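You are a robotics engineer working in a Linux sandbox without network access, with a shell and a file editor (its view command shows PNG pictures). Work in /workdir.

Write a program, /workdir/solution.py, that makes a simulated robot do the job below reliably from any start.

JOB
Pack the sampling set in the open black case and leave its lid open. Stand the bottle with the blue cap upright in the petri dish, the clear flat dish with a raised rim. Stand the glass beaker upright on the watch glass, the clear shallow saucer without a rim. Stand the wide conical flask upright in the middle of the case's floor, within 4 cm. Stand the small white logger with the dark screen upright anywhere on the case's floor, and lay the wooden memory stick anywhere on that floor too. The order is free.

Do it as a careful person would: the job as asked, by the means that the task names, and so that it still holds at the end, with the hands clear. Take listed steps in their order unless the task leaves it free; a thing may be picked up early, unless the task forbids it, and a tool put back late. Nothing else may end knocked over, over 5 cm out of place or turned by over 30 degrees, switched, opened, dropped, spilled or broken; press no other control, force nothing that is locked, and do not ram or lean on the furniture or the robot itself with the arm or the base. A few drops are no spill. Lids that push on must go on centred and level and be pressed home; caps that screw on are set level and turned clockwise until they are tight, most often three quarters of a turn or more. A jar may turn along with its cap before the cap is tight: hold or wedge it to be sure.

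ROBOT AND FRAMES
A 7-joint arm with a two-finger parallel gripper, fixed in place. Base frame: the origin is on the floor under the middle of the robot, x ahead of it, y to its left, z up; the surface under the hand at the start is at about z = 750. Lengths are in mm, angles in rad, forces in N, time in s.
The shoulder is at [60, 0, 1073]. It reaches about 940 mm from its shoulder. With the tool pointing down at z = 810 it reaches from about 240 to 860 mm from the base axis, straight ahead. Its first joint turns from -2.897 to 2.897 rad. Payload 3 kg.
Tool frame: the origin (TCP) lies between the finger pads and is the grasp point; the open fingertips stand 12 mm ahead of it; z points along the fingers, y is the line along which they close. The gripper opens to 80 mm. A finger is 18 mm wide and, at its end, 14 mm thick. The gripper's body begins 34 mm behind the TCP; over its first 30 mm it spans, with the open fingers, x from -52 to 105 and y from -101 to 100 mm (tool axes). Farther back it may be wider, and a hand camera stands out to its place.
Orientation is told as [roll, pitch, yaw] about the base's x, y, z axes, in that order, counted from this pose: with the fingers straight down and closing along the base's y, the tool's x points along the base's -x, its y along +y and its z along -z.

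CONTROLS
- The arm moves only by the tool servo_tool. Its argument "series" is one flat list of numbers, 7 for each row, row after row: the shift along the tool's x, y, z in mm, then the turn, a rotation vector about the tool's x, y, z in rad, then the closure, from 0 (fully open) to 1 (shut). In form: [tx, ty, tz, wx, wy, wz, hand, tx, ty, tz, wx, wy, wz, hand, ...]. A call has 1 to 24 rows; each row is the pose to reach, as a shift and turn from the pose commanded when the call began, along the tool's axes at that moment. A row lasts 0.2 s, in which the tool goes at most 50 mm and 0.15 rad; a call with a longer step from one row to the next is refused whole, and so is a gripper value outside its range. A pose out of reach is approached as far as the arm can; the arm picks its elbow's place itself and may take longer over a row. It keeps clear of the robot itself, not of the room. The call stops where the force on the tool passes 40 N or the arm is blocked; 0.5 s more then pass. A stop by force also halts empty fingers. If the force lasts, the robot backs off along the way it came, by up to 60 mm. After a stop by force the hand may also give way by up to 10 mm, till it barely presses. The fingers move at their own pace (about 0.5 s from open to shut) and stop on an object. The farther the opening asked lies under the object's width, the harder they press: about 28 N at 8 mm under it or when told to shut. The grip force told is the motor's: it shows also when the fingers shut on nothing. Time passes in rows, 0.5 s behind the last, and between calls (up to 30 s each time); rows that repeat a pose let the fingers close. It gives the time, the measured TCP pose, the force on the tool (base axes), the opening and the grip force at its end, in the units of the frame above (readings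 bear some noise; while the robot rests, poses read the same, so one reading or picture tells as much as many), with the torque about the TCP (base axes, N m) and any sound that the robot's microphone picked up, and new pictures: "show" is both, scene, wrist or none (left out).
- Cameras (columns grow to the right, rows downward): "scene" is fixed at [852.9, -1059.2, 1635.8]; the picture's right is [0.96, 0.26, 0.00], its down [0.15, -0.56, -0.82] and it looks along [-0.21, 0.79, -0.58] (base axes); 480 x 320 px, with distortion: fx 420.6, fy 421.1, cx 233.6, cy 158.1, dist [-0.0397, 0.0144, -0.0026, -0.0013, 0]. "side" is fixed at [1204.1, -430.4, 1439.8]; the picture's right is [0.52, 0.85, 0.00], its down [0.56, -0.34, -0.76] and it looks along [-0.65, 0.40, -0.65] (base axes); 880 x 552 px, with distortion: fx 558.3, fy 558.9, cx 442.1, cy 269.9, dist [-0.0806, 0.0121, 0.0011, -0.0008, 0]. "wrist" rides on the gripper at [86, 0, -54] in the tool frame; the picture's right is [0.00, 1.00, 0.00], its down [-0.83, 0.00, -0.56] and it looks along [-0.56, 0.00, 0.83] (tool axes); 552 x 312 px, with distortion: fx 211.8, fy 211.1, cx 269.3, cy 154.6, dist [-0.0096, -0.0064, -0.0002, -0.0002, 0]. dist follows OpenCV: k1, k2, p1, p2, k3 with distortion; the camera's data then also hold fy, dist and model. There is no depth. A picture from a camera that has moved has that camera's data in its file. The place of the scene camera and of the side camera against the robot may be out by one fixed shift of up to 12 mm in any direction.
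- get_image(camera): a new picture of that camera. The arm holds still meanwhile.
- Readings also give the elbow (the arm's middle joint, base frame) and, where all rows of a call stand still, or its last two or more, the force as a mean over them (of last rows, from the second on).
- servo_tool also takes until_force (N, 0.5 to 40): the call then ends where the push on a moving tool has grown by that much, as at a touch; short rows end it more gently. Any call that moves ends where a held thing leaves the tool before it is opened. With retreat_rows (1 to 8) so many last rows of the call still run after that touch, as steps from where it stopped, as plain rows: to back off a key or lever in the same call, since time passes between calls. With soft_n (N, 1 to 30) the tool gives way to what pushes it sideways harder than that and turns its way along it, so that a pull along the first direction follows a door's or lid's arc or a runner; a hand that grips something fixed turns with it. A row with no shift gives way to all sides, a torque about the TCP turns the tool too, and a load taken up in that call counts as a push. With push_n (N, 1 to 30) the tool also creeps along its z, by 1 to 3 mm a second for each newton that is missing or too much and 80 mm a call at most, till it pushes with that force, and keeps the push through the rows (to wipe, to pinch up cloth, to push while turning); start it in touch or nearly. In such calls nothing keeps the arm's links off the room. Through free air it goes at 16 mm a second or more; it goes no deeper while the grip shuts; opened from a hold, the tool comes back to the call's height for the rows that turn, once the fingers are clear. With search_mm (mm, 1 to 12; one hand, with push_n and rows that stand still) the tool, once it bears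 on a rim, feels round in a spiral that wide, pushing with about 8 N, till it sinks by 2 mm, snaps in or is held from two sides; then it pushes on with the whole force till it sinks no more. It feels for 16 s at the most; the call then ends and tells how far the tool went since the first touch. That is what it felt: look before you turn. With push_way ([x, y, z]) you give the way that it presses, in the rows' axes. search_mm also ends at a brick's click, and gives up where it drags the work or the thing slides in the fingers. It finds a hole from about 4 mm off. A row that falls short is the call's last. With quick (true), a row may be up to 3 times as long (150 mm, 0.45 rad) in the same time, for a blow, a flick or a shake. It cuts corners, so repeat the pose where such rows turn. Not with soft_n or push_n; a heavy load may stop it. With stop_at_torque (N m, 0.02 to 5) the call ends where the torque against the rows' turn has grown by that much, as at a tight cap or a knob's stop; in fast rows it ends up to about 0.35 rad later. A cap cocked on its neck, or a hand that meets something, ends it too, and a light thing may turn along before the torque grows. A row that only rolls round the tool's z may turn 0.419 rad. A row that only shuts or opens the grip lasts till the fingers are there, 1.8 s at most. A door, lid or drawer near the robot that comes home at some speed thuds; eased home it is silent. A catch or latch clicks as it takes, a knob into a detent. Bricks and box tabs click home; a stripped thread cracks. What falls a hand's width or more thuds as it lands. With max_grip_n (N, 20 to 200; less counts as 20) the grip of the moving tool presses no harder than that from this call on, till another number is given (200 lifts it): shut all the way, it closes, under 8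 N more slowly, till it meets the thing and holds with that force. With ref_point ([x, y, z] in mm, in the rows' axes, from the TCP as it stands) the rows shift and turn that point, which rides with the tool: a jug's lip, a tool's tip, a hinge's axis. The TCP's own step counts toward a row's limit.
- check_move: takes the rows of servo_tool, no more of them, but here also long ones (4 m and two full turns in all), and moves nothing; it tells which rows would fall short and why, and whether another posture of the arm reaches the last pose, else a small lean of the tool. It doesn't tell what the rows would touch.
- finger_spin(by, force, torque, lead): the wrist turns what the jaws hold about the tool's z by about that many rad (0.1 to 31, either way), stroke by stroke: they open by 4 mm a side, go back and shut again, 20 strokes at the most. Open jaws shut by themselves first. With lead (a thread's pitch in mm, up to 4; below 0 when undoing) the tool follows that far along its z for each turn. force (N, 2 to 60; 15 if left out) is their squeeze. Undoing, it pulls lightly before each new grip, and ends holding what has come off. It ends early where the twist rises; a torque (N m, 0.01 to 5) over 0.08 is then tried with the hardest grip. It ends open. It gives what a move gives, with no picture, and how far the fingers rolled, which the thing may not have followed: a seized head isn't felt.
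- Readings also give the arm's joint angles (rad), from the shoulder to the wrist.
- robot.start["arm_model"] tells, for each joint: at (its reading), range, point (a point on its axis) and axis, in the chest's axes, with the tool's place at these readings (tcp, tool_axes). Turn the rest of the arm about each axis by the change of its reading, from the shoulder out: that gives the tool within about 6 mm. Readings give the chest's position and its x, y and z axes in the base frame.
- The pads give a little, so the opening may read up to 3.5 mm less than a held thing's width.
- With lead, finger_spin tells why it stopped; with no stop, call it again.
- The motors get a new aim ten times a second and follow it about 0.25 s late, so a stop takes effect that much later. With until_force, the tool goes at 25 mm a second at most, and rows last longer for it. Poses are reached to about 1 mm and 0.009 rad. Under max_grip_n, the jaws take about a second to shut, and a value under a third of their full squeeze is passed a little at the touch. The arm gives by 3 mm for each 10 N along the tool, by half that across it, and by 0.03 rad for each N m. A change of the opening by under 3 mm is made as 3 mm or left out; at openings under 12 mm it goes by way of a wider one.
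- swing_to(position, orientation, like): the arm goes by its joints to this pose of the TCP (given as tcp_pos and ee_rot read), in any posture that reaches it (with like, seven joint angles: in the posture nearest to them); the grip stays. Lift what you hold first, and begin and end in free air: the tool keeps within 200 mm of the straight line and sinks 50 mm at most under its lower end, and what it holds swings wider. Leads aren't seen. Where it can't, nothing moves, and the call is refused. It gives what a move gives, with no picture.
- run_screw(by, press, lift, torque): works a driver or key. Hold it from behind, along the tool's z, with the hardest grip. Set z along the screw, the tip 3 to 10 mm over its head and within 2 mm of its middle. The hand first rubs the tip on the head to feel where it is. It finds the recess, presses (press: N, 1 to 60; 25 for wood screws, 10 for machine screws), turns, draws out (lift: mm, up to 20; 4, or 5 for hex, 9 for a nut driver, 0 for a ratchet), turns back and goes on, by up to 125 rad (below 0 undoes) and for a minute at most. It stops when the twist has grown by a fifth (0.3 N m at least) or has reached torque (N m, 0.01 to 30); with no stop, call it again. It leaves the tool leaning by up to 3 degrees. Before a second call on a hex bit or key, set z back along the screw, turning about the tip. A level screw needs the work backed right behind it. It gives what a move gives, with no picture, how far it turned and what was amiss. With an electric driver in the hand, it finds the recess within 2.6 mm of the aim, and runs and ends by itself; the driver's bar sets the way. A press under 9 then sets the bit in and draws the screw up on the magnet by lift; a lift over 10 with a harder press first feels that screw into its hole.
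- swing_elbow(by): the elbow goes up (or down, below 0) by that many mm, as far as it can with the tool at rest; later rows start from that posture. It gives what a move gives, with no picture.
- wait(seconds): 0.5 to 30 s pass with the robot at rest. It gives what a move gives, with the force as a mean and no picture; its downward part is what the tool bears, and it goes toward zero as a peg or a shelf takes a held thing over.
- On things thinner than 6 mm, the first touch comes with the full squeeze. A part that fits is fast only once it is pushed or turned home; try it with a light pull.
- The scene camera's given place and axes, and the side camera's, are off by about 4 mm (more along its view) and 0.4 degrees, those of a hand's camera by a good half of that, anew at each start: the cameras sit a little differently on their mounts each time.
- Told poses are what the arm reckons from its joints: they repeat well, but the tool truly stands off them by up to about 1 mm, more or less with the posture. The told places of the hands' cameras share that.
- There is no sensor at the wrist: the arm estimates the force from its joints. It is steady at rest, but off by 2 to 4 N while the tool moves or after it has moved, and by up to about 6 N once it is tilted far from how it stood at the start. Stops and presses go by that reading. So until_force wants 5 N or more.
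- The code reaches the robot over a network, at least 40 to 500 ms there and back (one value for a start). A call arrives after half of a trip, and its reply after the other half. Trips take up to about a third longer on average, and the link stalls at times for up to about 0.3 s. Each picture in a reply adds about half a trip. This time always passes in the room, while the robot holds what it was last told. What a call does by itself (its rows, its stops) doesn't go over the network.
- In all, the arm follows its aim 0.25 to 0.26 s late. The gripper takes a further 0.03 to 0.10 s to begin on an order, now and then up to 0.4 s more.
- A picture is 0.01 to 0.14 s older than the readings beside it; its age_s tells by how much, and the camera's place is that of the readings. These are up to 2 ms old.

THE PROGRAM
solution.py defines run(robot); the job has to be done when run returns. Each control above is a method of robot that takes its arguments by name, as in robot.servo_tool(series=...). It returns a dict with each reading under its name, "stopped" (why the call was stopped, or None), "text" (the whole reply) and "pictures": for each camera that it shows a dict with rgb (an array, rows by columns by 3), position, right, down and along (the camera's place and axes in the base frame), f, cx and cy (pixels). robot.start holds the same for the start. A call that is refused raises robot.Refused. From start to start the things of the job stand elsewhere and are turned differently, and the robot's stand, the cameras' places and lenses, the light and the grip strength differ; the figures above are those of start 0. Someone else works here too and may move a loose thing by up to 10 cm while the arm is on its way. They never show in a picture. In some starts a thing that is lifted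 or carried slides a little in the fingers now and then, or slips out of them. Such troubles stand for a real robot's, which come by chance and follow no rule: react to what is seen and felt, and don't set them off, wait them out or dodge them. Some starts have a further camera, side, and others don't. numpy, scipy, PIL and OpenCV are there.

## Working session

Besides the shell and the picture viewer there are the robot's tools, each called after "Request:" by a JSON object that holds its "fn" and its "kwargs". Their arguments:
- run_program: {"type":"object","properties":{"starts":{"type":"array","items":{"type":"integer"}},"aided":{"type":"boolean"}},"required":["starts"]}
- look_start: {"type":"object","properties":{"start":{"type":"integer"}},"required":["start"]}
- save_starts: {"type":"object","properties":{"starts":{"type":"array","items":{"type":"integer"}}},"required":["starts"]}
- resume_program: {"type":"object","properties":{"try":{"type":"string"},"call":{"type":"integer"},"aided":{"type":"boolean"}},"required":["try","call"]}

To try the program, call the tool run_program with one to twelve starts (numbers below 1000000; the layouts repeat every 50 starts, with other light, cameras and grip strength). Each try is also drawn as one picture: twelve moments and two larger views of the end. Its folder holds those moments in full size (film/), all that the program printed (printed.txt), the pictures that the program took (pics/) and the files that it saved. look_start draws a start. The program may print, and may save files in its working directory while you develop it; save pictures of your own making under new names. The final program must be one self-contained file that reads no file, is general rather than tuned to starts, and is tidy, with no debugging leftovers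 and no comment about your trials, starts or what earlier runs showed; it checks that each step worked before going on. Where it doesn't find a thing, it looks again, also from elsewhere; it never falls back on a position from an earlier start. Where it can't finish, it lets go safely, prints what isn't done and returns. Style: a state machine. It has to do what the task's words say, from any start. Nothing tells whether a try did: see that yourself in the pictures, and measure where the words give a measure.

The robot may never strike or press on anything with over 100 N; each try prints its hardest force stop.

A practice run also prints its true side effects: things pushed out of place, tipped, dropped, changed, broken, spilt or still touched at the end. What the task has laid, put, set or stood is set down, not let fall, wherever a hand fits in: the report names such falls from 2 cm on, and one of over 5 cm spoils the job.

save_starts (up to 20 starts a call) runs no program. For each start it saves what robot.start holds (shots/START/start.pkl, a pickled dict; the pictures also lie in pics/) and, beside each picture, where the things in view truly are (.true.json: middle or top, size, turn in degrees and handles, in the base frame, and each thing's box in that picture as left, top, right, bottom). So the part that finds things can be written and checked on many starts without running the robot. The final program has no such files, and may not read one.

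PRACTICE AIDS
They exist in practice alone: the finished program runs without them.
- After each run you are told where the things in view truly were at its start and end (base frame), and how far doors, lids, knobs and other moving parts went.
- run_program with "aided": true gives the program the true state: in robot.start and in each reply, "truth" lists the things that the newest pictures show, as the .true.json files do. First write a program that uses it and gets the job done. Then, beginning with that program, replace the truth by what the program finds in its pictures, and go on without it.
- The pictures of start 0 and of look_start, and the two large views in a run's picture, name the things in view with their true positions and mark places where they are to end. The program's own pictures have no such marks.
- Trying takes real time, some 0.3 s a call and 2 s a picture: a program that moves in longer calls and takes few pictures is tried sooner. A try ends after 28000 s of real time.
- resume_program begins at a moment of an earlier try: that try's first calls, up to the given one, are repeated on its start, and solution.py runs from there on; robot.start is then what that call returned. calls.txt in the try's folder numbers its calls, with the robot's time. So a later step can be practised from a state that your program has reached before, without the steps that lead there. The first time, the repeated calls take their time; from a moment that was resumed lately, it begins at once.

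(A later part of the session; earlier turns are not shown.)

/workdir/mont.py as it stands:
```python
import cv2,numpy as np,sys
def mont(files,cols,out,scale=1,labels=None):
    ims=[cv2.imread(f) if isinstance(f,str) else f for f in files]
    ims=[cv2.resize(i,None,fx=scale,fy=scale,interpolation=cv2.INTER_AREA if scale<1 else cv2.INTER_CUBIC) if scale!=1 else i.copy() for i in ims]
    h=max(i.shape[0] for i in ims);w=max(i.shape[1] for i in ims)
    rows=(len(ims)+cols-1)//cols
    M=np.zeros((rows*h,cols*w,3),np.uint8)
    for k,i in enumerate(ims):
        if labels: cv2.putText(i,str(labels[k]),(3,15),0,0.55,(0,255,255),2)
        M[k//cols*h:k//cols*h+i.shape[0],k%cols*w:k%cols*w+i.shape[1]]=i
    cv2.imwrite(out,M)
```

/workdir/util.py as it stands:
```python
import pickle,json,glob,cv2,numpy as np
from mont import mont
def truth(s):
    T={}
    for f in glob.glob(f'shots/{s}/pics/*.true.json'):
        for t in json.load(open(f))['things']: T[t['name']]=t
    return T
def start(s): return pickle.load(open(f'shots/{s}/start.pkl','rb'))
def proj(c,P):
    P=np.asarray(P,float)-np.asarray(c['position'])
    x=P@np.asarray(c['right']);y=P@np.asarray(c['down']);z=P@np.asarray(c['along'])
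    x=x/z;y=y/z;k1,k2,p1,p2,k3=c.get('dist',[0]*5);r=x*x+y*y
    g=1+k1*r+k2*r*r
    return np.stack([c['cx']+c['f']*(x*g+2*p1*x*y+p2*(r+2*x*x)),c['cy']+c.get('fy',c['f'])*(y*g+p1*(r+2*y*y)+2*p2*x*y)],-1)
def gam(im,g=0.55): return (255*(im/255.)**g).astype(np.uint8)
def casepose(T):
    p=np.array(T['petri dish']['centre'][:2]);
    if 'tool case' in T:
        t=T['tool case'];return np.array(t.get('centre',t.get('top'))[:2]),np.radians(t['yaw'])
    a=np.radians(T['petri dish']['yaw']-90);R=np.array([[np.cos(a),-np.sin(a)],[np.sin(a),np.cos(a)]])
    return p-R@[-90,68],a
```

View /workdir/v/a.png

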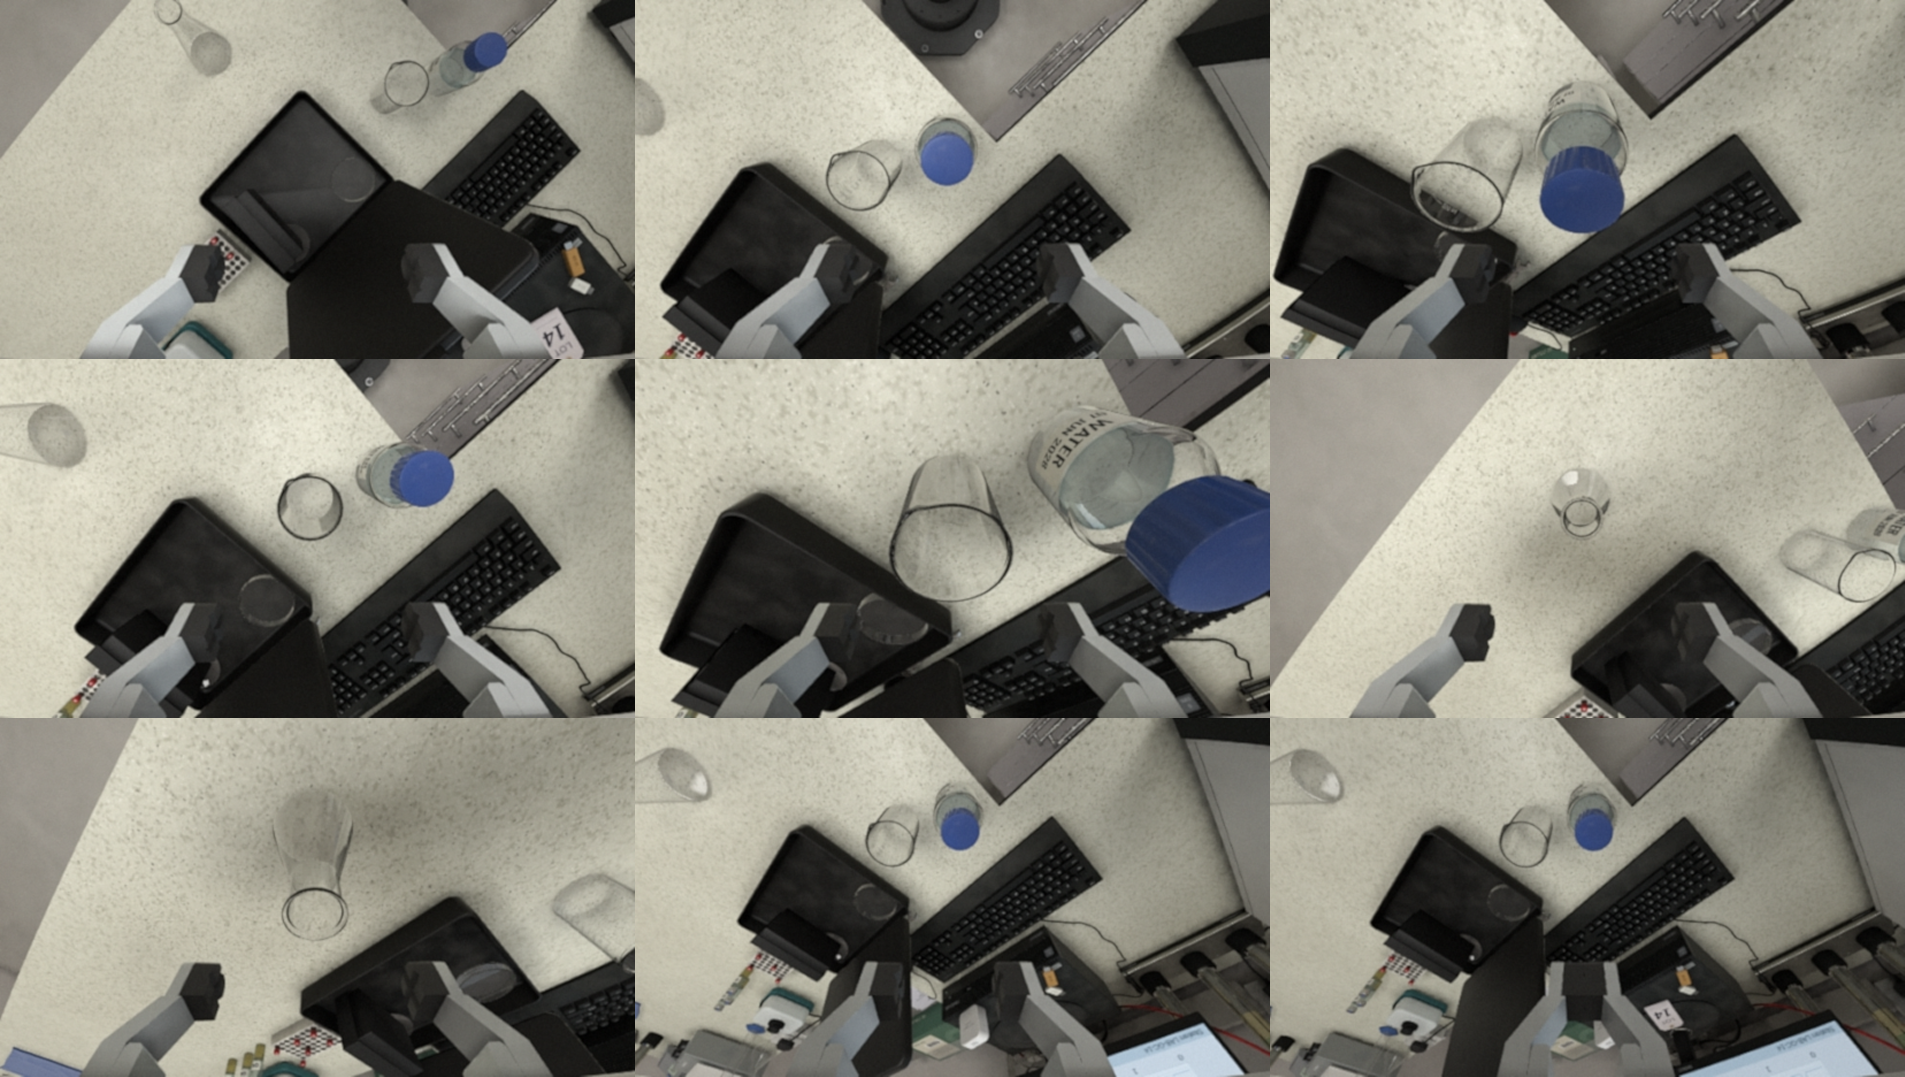

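View /workdir/v/b.png

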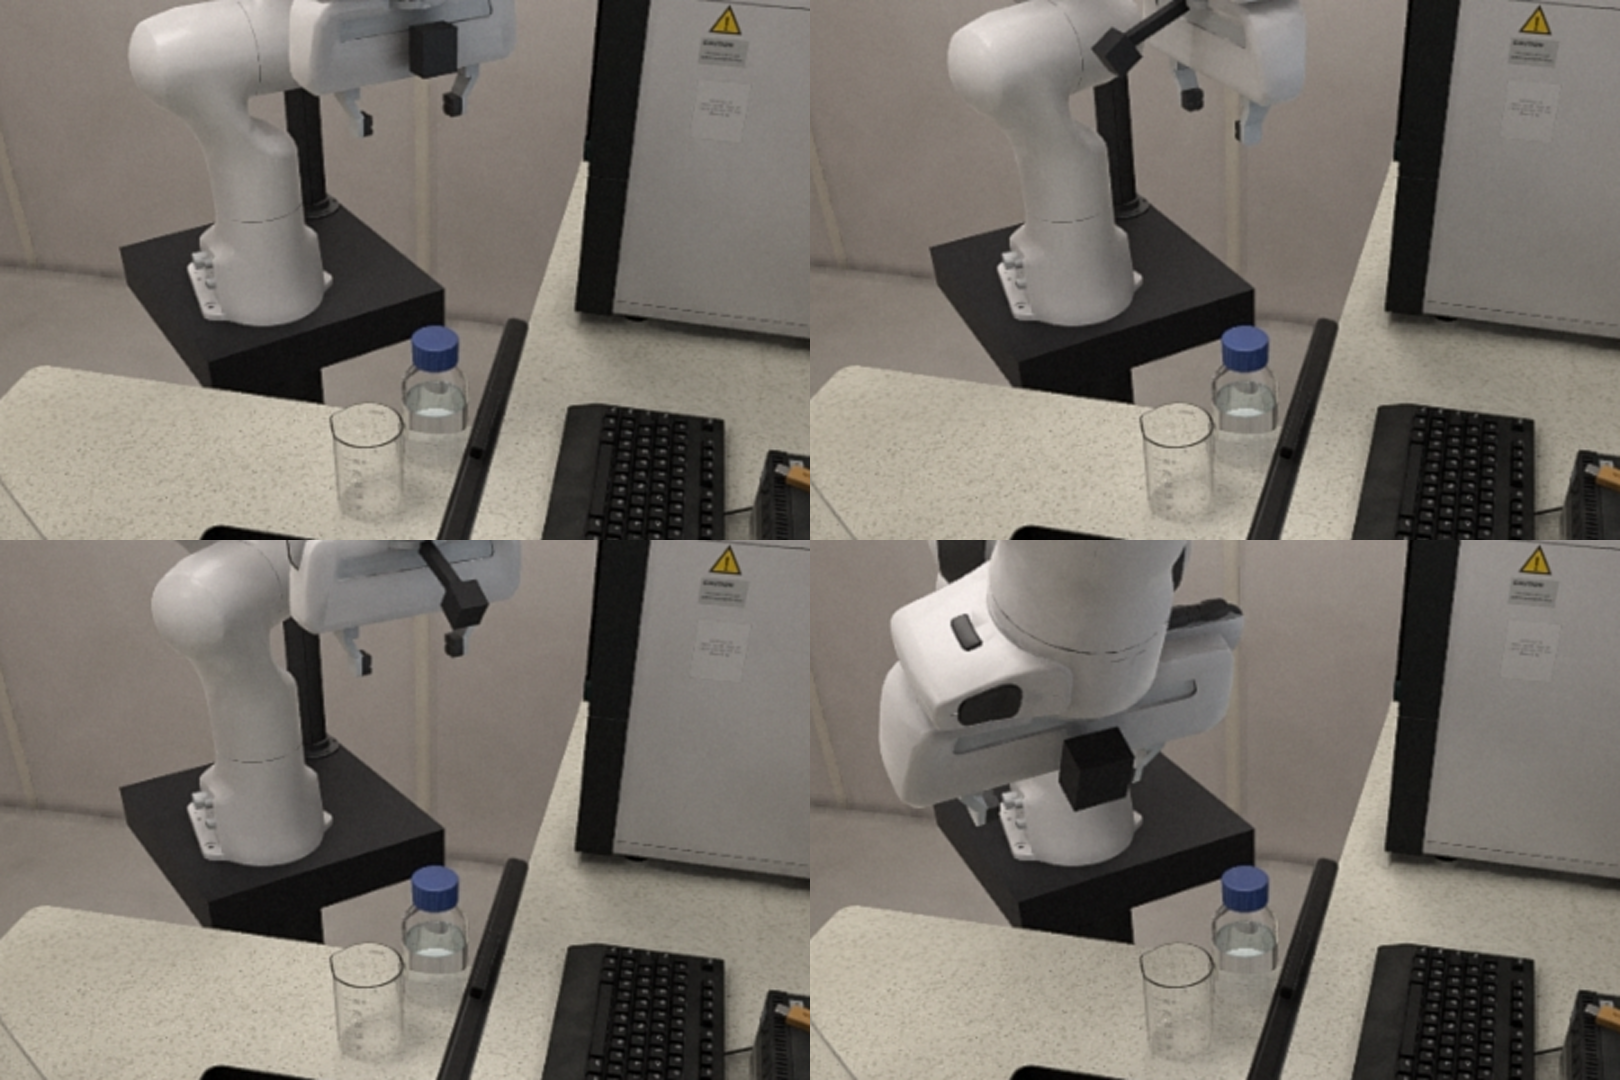

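```bash
cd /workdir; cat >> util.py <<'E'
def roomT(s):
    "room frame = base frame of start 8; returns R(3x3),t : base = R@room+t"
    T=truth(s%50) if 'space key' in truth(s%50) else truth(s)
    if 'space key' not in T: return None
    k=np.array(T['space key']['centre']);a=0 if k[1]>400 else -np.pi/4
    R=np.array([[np.cos(a),-np.sin(a),0],[np.sin(a),np.cos(a),0],[0,0,1]])
    return R,k-R@[355,424,771]
def plane(p,o,ex,ey,u0,u1,v0,v1,res=1.,grid=100,g=.6):
    U,V=np.meshgrid(np.arange(u0,u1,res),np.arange(v1,v0,-res))
    P=np.asarray(o)+U[...,None]*np.asarray(ex)+V[...,None]*np.asarray(ey)
    m=proj(p,P).astype(np.float32);D=P-p['position'];z=D@p['along'];m[(z<.45*np.linalg.norm(D,axis=-1))]=-1
    im=gam(cv2.remap(np.ascontiguousarray(p['rgb'][...,::-1]),m[...,0],m[...,1],cv2.INTER_CUBIC),g)
    if grid:
      for u in range(int(np.ceil(u0/grid)*grid),int(u1),grid):
        x=int((u-u0)/res);im[::4,x]=(0,0,255);cv2.putText(im,str(u),(x+2,im.shape[0]-4),0,.4,(0,255,255),1)
      for v in range(int(np.ceil((v0+1)/grid)*grid),int(v1),grid):
        y=int((v1-v)/res);im[y,::4]=(0,0,255);cv2.putText(im,str(v),(2,y-2),0,.4,(0,255,255),1)
    return im
E
python3 -c "
from util import *
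ims=[]
for s,c in [(2,'side'),(0,'side'),(12,'side')]:
    R,t=roomT(s);p=start(s)['pictures'][c];print(s,t,R.T@(p['position']-t))
    ims.append(plane(p,t+[0,0,750],R[:,0],R[:,1],-300,950,-300,1000,2))
for s,c in [(2,'wrist'),(0,'side'),(12,'side')]:
    R,t=roomT(s);p=start(s)['pictures'][c]
    ims.append(plane(p,t+[0,0,846],R[:,0],R[:,1],200,825,450,1000,1,50))
mont(ims,3,'v/a.png')
"
```

```text
2 [-50.  50.   0.] [ 665.5 -809.4 1624.2]
0 [71.16381746 71.2096321   0.        ] [1155.79842969  446.41528496 1439.8       ]
12 [  0. 100.   0.] [1320.4  -99.1 1838.9]
```

View /workdir/v/a.png

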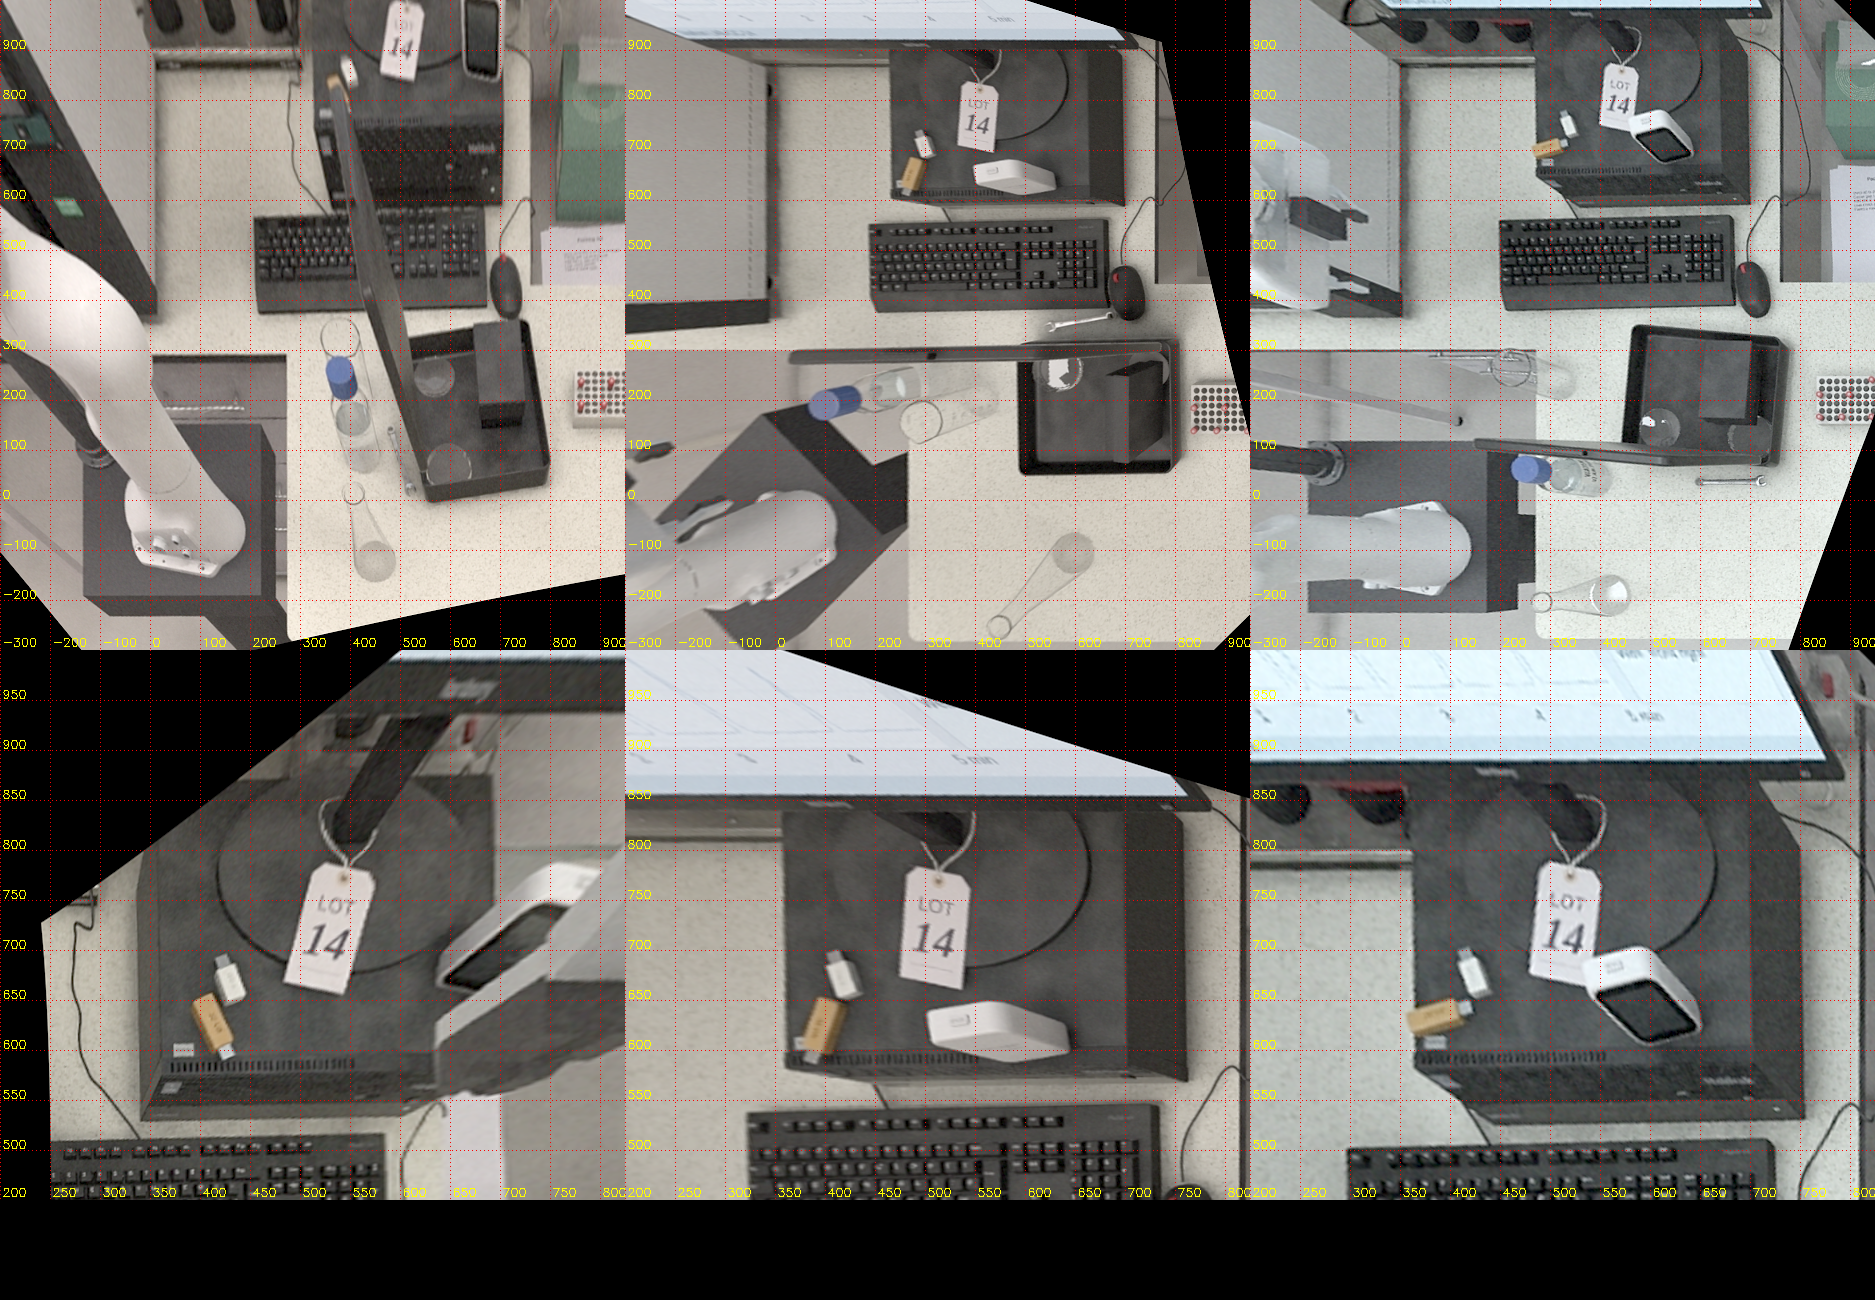

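```bash
cd /workdir; python3 -c "
from util import *
ims=[]
for s,c in [(2,'side'),(0,'scene'),(21,'scene'),(25,'scene'),(26,'scene'),(2,'scene')]:
    R,t=roomT(s);p=start(s)['pictures'][c];print(s,R.T@(p['position']-t))
    ims.append(plane(p,t+R@[0,790,0],R[:,0],R[:,2],-200,1000,800,1700,2,100,.8))
mont(ims,3,'v/a.png')
ims=[]
for s,c in [(2,'scene'),(0,'side'),(18,'scene'),(12,'side'),(26,'scene'),(34,'scene')]:
    R,t=roomT(s);p=start(s)['pictures'][c];print(s,R.T@(p['position']-t))
    ims.append(plane(p,t+R@[0,0,0],R[:,1],R[:,2],-200,1000,700,1800,2,100,.8))
mont(ims,3,'v/b.png')
"
```

```text
2 [ 665.5 -809.4 1624.2]
0 [1352.09127215 -246.5493606  1635.8       ]
21 [1137.6964961   142.35936905 1521.6       ]
25 [ 726.4 -816.1 1652.2]
26 [ 904.42196898  -64.75220716 1686.        ]
2 [  792.  -1563.8  2098.3]
2 [  792.  -1563.8  2098.3]
0 [1155.79842969  446.41528496 1439.8       ]
18 [1549.6  223.3 1700.3]
12 [1320.4  -99.1 1838.9]
26 [ 904.42196898  -64.75220716 1686.        ]
34 [ 659.83373337 -453.30738342 1417.8       ]
```

View /workdir/v/a.png

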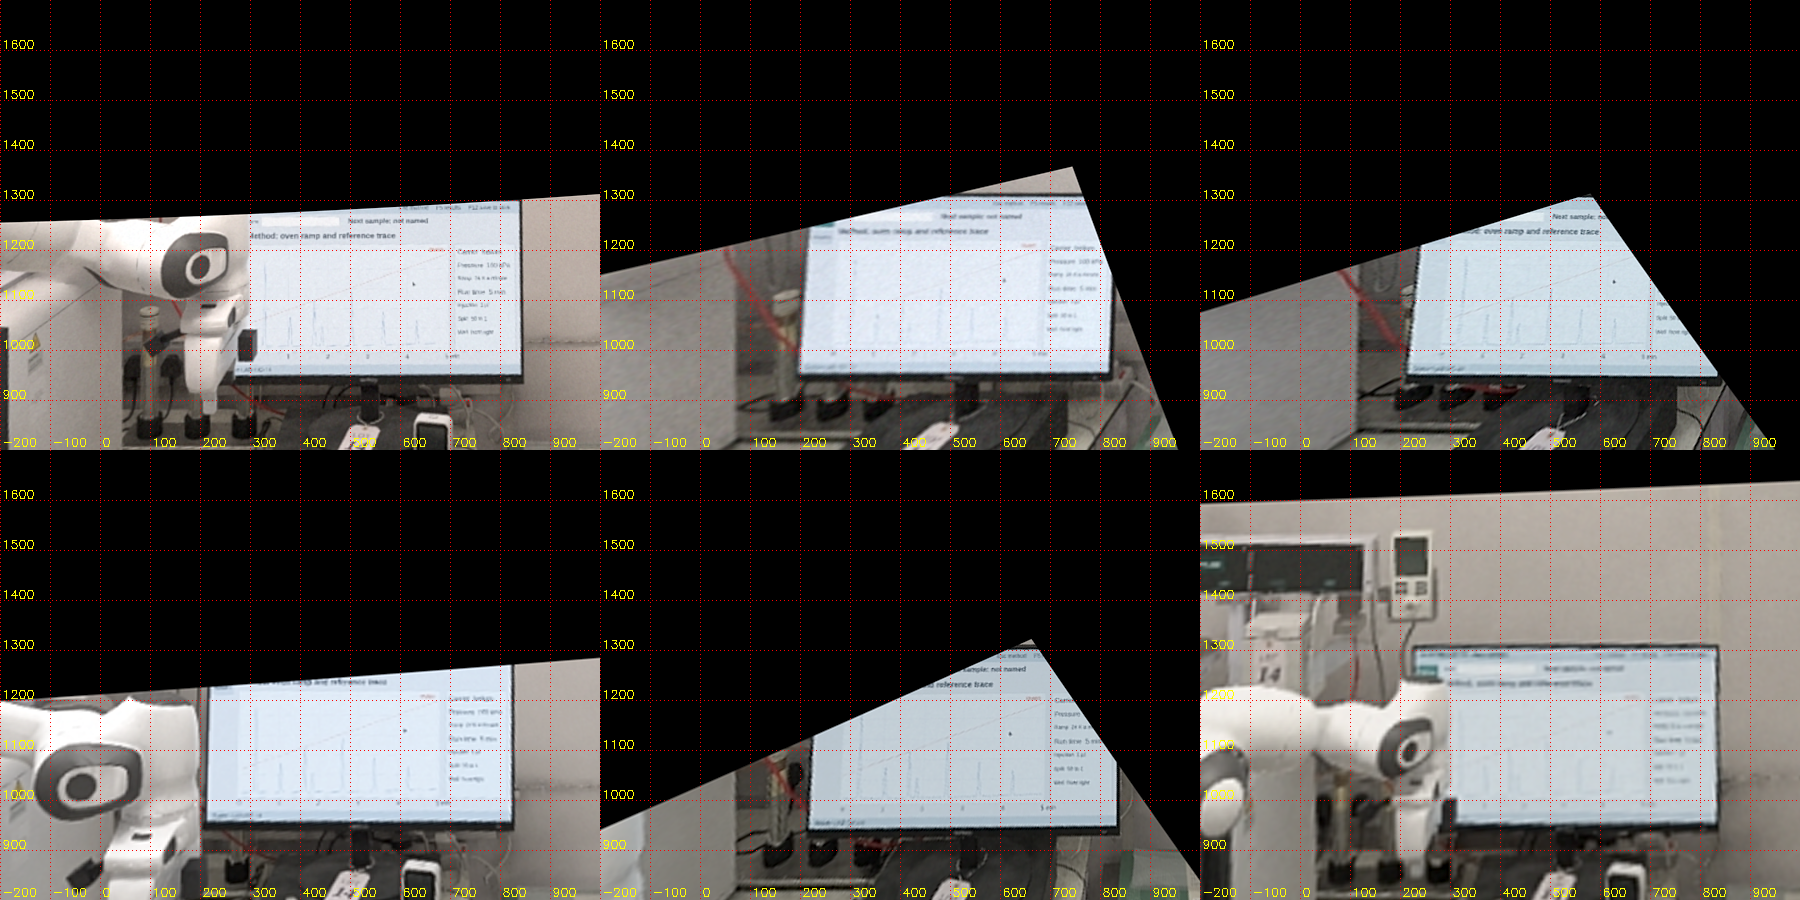

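View /workdir/v/b.png

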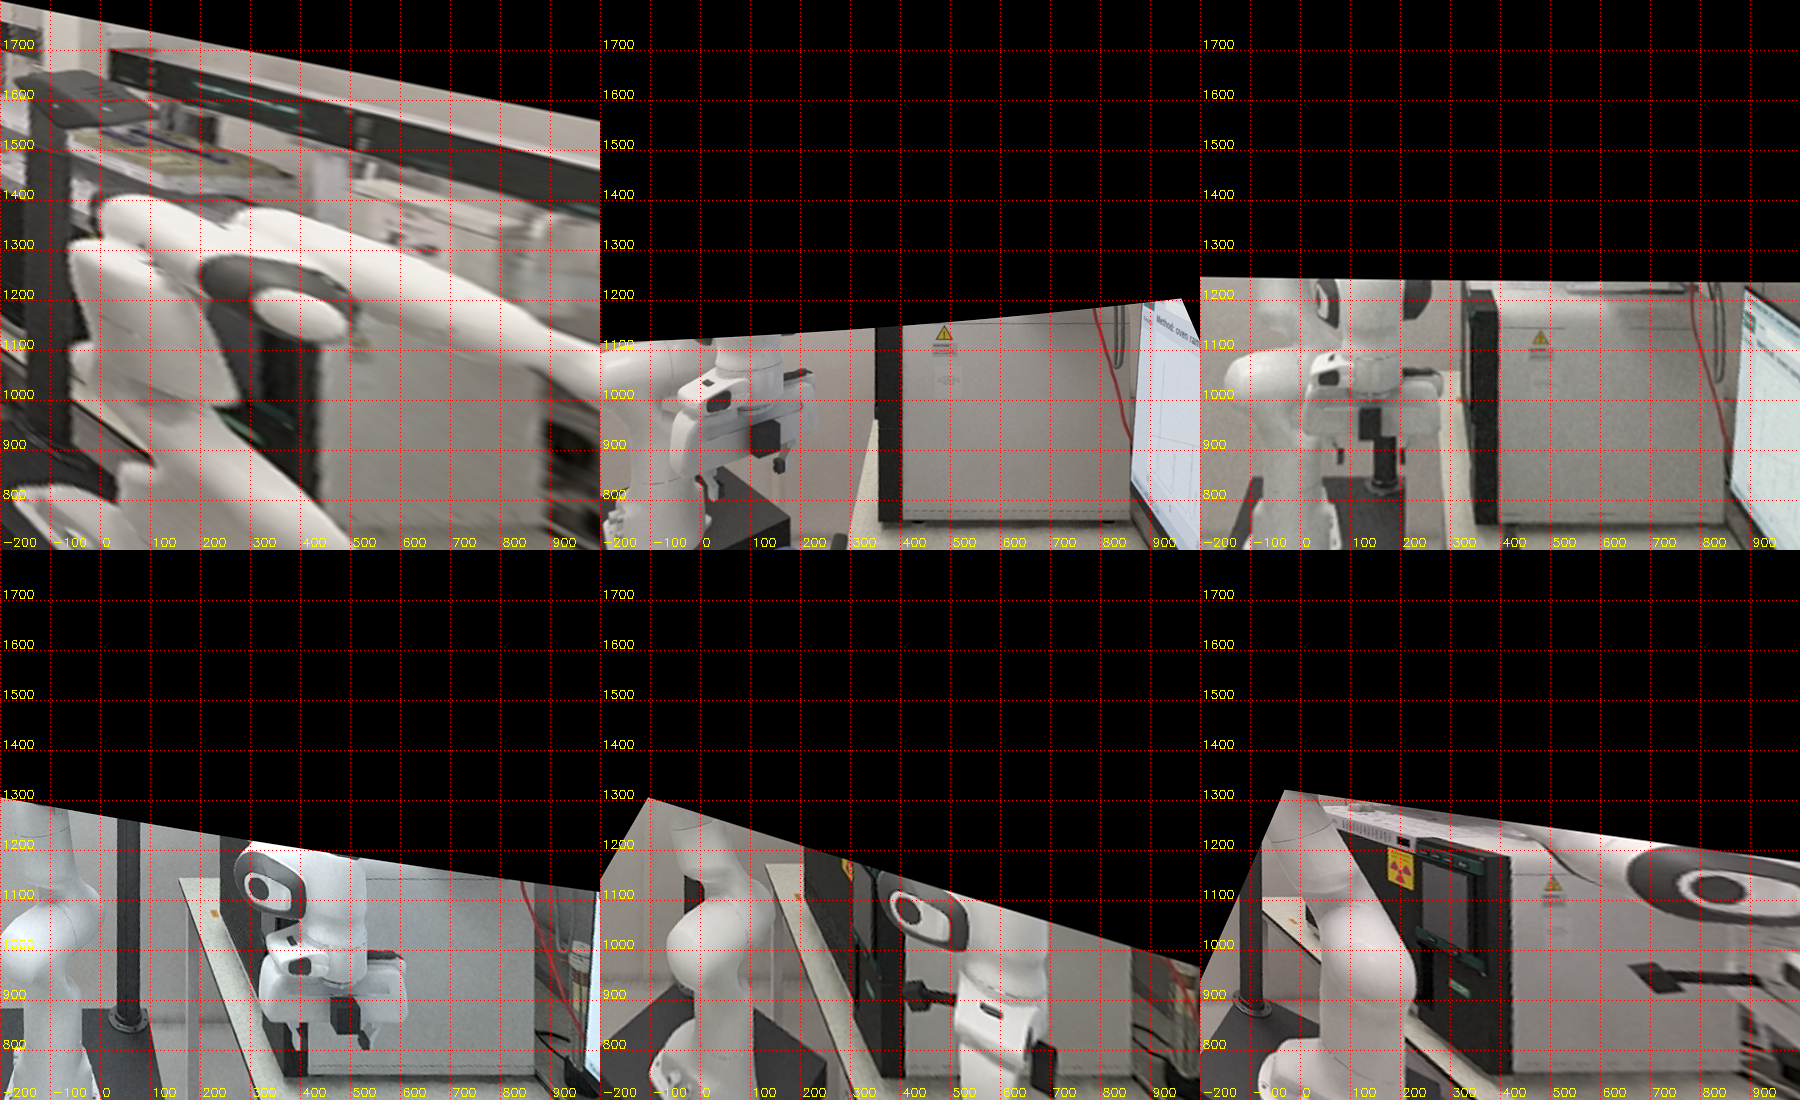

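```bash
cd /workdir
mkdir -p src; cat > src/a_arm.py <<'E'
import cv2
import numpy as np
from scipy.spatial.transform import Rotation


# ---------------------------------------------------------------- geometry

UP = np.array([0.0, 0.0, 1.0])
TOOL_DOWN = np.diag([-1.0, 1.0, -1.0])


def turn(axis, angle):
    """Rotation matrices about the x (0), y (1) or z (2) axis."""
    angle = np.asarray(angle, float)
    i, j = (axis + 1) % 3, (axis + 2) % 3
    m = np.zeros(angle.shape + (3, 3))
    m[..., axis, axis] = 1
    m[..., i, i] = m[..., j, j] = np.cos(angle)
    m[..., j, i] = np.sin(angle)
    m[..., i, j] = -m[..., j, i]
    return m


def pose(rot=np.eye(3), at=(0, 0, 0)):
    """Homogeneous transforms from rotations and positions, broadcast against each other."""
    rot, at = np.asarray(rot, float), np.asarray(at, float)
    m = np.zeros(np.broadcast_shapes(rot.shape[:-2], at.shape[:-1]) + (4, 4))
    m[..., :3, :3], m[..., :3, 3], m[..., 3, 3] = rot, at, 1
    return m


def flat_pose(x, y, z, yaw=0.0):
    return pose(turn(2, yaw), np.stack(np.broadcast_arrays(x, y, z), -1))


def inverse(m):
    rot = np.swapaxes(m[..., :3, :3], -1, -2)
    return pose(rot, -(rot @ m[..., :3, 3:])[..., 0])


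def apply(m, points):
    """Points (n, 3) carried by transforms (..., 4, 4)."""
    return np.asarray(points, float) @ np.swapaxes(m[..., :3, :3], -1, -2) + m[..., None, :3, 3]


def moved(m, shift):
    """The poses shifted along the base axes."""
    return pose(m[..., :3, :3], m[..., :3, 3] + shift)


def yaw_of(m):
    return np.arctan2(m[..., 1, 0], m[..., 0, 0])


def rotvec(rot):
    return Rotation.from_matrix(rot.reshape(-1, 3, 3)).as_rotvec().reshape(rot.shape[:-1])


def from_rotvec(w):
    w = np.asarray(w, float)
    return Rotation.from_rotvec(w.reshape(-1, 3)).as_matrix().reshape(w.shape + (3,))


def between(a, b, share):
    """The pose at that share of the straight way from a to b."""
    w = rotvec(np.swapaxes(a[..., :3, :3], -1, -2) @ b[..., :3, :3])
    return pose(a[..., :3, :3] @ from_rotvec(w * share),
                a[..., :3, 3] + share * (b[..., :3, 3] - a[..., :3, 3]))


def tool_axes(yaw, tilt=0.0):
    """Fingers down, turned by yaw; a positive tilt swings their tips towards the camera's side."""
    return turn(2, yaw) @ turn(1, tilt) @ TOOL_DOWN


def grid(*axes):
    """Every combination of the values, one a row."""
    return np.stack(np.meshgrid(*axes, indexing="ij"), -1).reshape(-1, len(axes)).astype(float)


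# ---------------------------------------------------------------- the arm

SHOULDER = np.array([60.0, 0.0, 1073.0])
QUARTER = np.pi / 2
LINKS = [pose(at=SHOULDER), pose(turn(0, -QUARTER)), pose(turn(0, QUARTER), (0, -316, 0)),
         pose(turn(0, QUARTER), (82.5, 0, 0)), pose(turn(0, -QUARTER), (-82.5, 384, 0)),
         pose(turn(0, QUARTER)), pose(turn(0, QUARTER), (88, 0, 0))]
FLANGE_TO_TCP = pose(turn(2, 0.75 * np.pi), (0, 0, 207))
JOINT_SIGN = np.array([1, 1, 1, -1, 1, -1, 1])
JOINT_ZERO = np.array([0, 0, 0, 0, 0, np.pi, np.pi / 4])
JOINT_LOW = np.array([-2.75, -1.65, -2.75, 0.56, -2.75, -0.48, -3.55])
JOINT_HIGH = np.array([2.75, 1.65, 2.75, 2.93, 2.75, 3.0, 1.98])


def link_frames(q):
    """Frames of the seven links and of the tool, (..., 8, 4, 4), for joint readings (..., 7)."""
    spins = pose(turn(2, np.asarray(q) * JOINT_SIGN + JOINT_ZERO))
    frames, m = [], np.eye(4)
    for k, link in enumerate(LINKS):
        m = m @ link @ spins[..., k, :, :]
        frames.append(m)
    return np.stack(frames + [m @ FLANGE_TO_TCP], -3)


def tool_pose(q):
    return link_frames(q)[..., 7, :, :]


def solve_joints(goal, q, rounds=25):
    """Least-motion joint angles that bring the tool from q to the goals, and which ones get there."""
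    q = np.array(np.broadcast_to(q, goal.shape[:-2] + (7,)))
    for k in range(rounds + 1):
        frames = link_frames(q)
        tool = frames[:, 7]
        error = np.concatenate([(goal[:, :3, 3] - tool[:, :3, 3]) / 400,
                                rotvec(goal[:, :3, :3] @ np.swapaxes(tool[:, :3, :3], 1, 2))], 1)
        size = np.linalg.norm(error, axis=1)
        if k == rounds or size.max() < 2e-4:
            break
        axes = frames[:, :7, :3, 2] * JOINT_SIGN[:, None]
        lever = (tool[:, None, :3, 3] - frames[:, :7, :3, 3]) / 400
        jac = np.concatenate([np.cross(axes, lever), axes], 2)
        damping = (1e-4 + 0.02 * size)[:, None, None] * np.eye(6)
        step = (jac @ np.linalg.solve(np.swapaxes(jac, 1, 2) @ jac + damping, error[..., None]))[..., 0]
        step /= np.maximum(1, np.abs(step).max(1, keepdims=True) / 0.5)
        q = np.clip(q + step, JOINT_LOW, JOINT_HIGH)
    return q, size < 2e-3


def natural_joints(goal, swivel=0.0):
    """Elbow-up postures for the goals, with the elbow swung sideways by about that angle."""
    reach = goal[:, :3, 3] - 207 * goal[:, :3, 2] - SHOULDER
    bearing = np.arctan2(reach[:, 1], reach[:, 0])
    out = np.maximum(np.hypot(reach[:, 0], reach[:, 1]) - 80, 50)
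    span = np.clip(np.hypot(out, reach[:, 2]), 250, 712)
    q = np.zeros((len(goal), 7))
    q[:, 3] = 0.467 + np.arccos((span ** 2 - 326.6 ** 2 - 392.8 ** 2) / (2 * 326.6 * 392.8))
    q[:, 1] = np.arctan2(out, reach[:, 2]) - 0.255 - np.arccos(
        (span ** 2 + 326.6 ** 2 - 392.8 ** 2) / (2 * span * 326.6))
    q[:, 0], q[:, 2] = bearing - swivel, swivel
    local = np.einsum("nij,ni->nj", link_frames(q)[:, 3, :3, :3], goal[:, :3, 2])
    q[:, 4] = np.arctan2(-local[:, 2], local[:, 0])
    q[:, 5] = np.arccos(np.clip(local[:, 1], -1, 1))
    rest = np.swapaxes(tool_pose(q)[:, :3, :3], 1, 2) @ goal[:, :3, :3]
    middle = (JOINT_LOW[6] + JOINT_HIGH[6]) / 2
    q[:, 6] = (yaw_of(rest) - middle + np.pi) % (2 * np.pi) - np.pi + middle
    return solve_joints(goal, np.clip(q, JOINT_LOW, JOINT_HIGH))


def balls(points, radius):
    points = np.asarray(points, float).reshape(-1, 3)
    return np.column_stack([points, np.broadcast_to(radius, len(points))])


ARM_BALLS = {
    2: balls([(0, 0, -110), (40, 30, -50), (82, 55, 0)], 66),
    3: balls([(0, 0, 55), (-40, 45, 30), (-82, 95, 0)], 66),
    4: np.vstack([balls([(0, 0, -220), (0, 25, -175), (0, 30, 0), (0, 78, 0)], 57),
                  balls([(0, 70, -135), (0, 85, -95), (0, 92, -55)], 42)]),
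    5: balls([(0, 0, 8), (45, 10, 5), (88, 33, 0), (88, -10, 0)], 52),
    6: np.vstack([balls([(0, 0, 70)], 48), balls([(25, 45, 82), (45, 25, 82), (45, 62, 86), (62, 45, 86)], 26)]),
}
PALM_BALLS = np.vstack([
    balls(grid([-3, 3], np.linspace(-84, 84, 11), [-51]), 18),
    balls(grid([-5, 5], np.linspace(-80, 80, 7), [-76]), 25),
    balls(grid([0], np.linspace(-72, 72, 7), [-98]), 32),
    balls(grid([-42], [-8, 8], [-52, -72]), 14),
    balls([(90, 0, -60)], 22), balls([(72, 0, -74), (55, 0, -86)], 13)])


def hand_balls(opening):
    """The hand as balls in the tool frame."""
    finger = np.vstack([balls(grid([-4, 4], [5, 9], [6.5, -2]), 5.8),
                        balls([(0, 10, -12), (0, 14, -21), (0, 16, -30)], (10, 11, 12))])
    finger[:, 1] += opening / 2
    return np.vstack([finger, finger * (1, -1, 1, 1), PALM_BALLS])


FINGER_BALLS = 22


def arm_balls(frames):
    """Centres (..., n, 3) and radii of the balls that cover the links from the elbow on."""
    return (np.concatenate([apply(frames[..., k, :, :], b[:, :3]) for k, b in ARM_BALLS.items()], -2),
            np.concatenate([b[:, 3] for b in ARM_BALLS.values()]))
E
cat > t1.py <<'E'
from util import *
exec(open('src/a_arm.py').read())
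log=pickle.load(open('runs/004_start0/log.pkl','rb'))
prev=None;E=[]
for r in log:
    if 'tcp_pos' not in r: continue
    q=np.array(r['joint angles']);T=tool_pose(q);M=pose(Rotation.from_euler('xyz',r['ee_rot']).as_matrix()@TOOL_DOWN,r['tcp_pos'])
    e=(T[:3,3]-M[:3,3]).round(1);er=rotvec(T[:3,:3].T@M[:3,:3]).round(3)
    d=None
    if prev is not None:
        qq=prev[0][None]
        for s in np.linspace(0,1,21)[1:]: qq,ok=solve_joints(between(prev[1],M,s)[None],qq,5)
        d=np.abs(qq[0]-q).max().round(3)
    qn,ok=natural_joints(M[None])
    E.append((np.abs(e).max(),np.abs(er).max(),d,bool(ok[0])));prev=q,M
print([tuple(float(x) if x is not None else None for x in e) for e in E])
ims=[]
for s,c in [(3,'side'),(4,'side'),(7,'side'),(5,'side'),(1,'side'),(2,'side')]:
    d=start(s);p=d['pictures'][c];F=link_frames(np.array(d['joint angles']))
    C,r=arm_balls(F);h=hand_balls(80);C=np.vstack([C,apply(F[7],h[:,:3])]);r=np.r_[r,h[:,3]]
    im=cv2.resize(p['rgb'][...,::-1],None,fx=2,fy=2,interpolation=cv2.INTER_CUBIC);m=np.zeros(im.shape[:2],np.uint8)
    for cc,rr in zip(C,r):
        u=proj(p,cc)*2+.5;cv2.circle(m,tuple(int(x) for x in u),int(2*p['f']*rr/((cc-p['position'])@p['along'])),255,-1)
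    im[cv2.Canny(m,50,100)>0]=(0,0,255)
    u=(proj(p,F[6,:3,3])*2).astype(int);x0=int(np.clip(u[0]-400,0,1760-620));y0=int(np.clip(u[1]-200,0,500))
    ims.append(im[y0:y0+520,x0:x0+620])
mont(ims,3,'v/a.png')
E
python3 t1.py
```

```text
[(0.4, 0.001, None, 1.0), (0.6, 0.0, 0.103, 0.0), (0.3, 0.001, 0.103, 0.0), (0.2, 0.001, 0.091, 1.0), (0.5, 0.002, 0.001, 1.0), (0.3, 0.001, 0.002, 1.0), (0.1, 0.001, 0.002, 1.0), (0.4, 0.001, 0.002, 1.0), (0.4, 0.001, 0.002, 1.0), (0.2, 0.0, 0.003, 1.0), (0.4, 0.002, 0.004, 1.0), (0.4, 0.001, 0.009, 1.0), (0.2, 0.001, 0.006, 1.0), (0.1, 0.001, 0.004, 1.0), (0.1, 0.001, 0.007, 1.0), (0.3, 0.001, 0.04, 1.0), (0.6, 0.001, 0.002, 1.0), (0.7, 0.003, 0.001, 1.0), (0.1, 0.001, 0.001, 1.0), (0.3, 0.001, 0.001, 1.0), (0.3, 0.002, 0.003, 1.0), (0.4, 0.001, 0.001, 1.0), (0.3, 0.001, 0.002, 1.0), (0.2, 0.001, 0.001, 1.0), (0.3, 0.002, 0.003, 1.0), (0.2, 0.001, 0.002, 1.0), (0.4, 0.0, 0.507, 1.0), (0.4, 0.001, 0.005, 1.0), (0.2, 0.001, 0.489, 1.0), (0.8, 0.001, 0.001, 1.0), (0.4, 0.001, 0.29, 1.0), (0.2, 0.001, 0.002, 1.0), (0.3, 0.001, 0.011, 1.0), (0.5, 0.001, 0.017, 1.0)]
```

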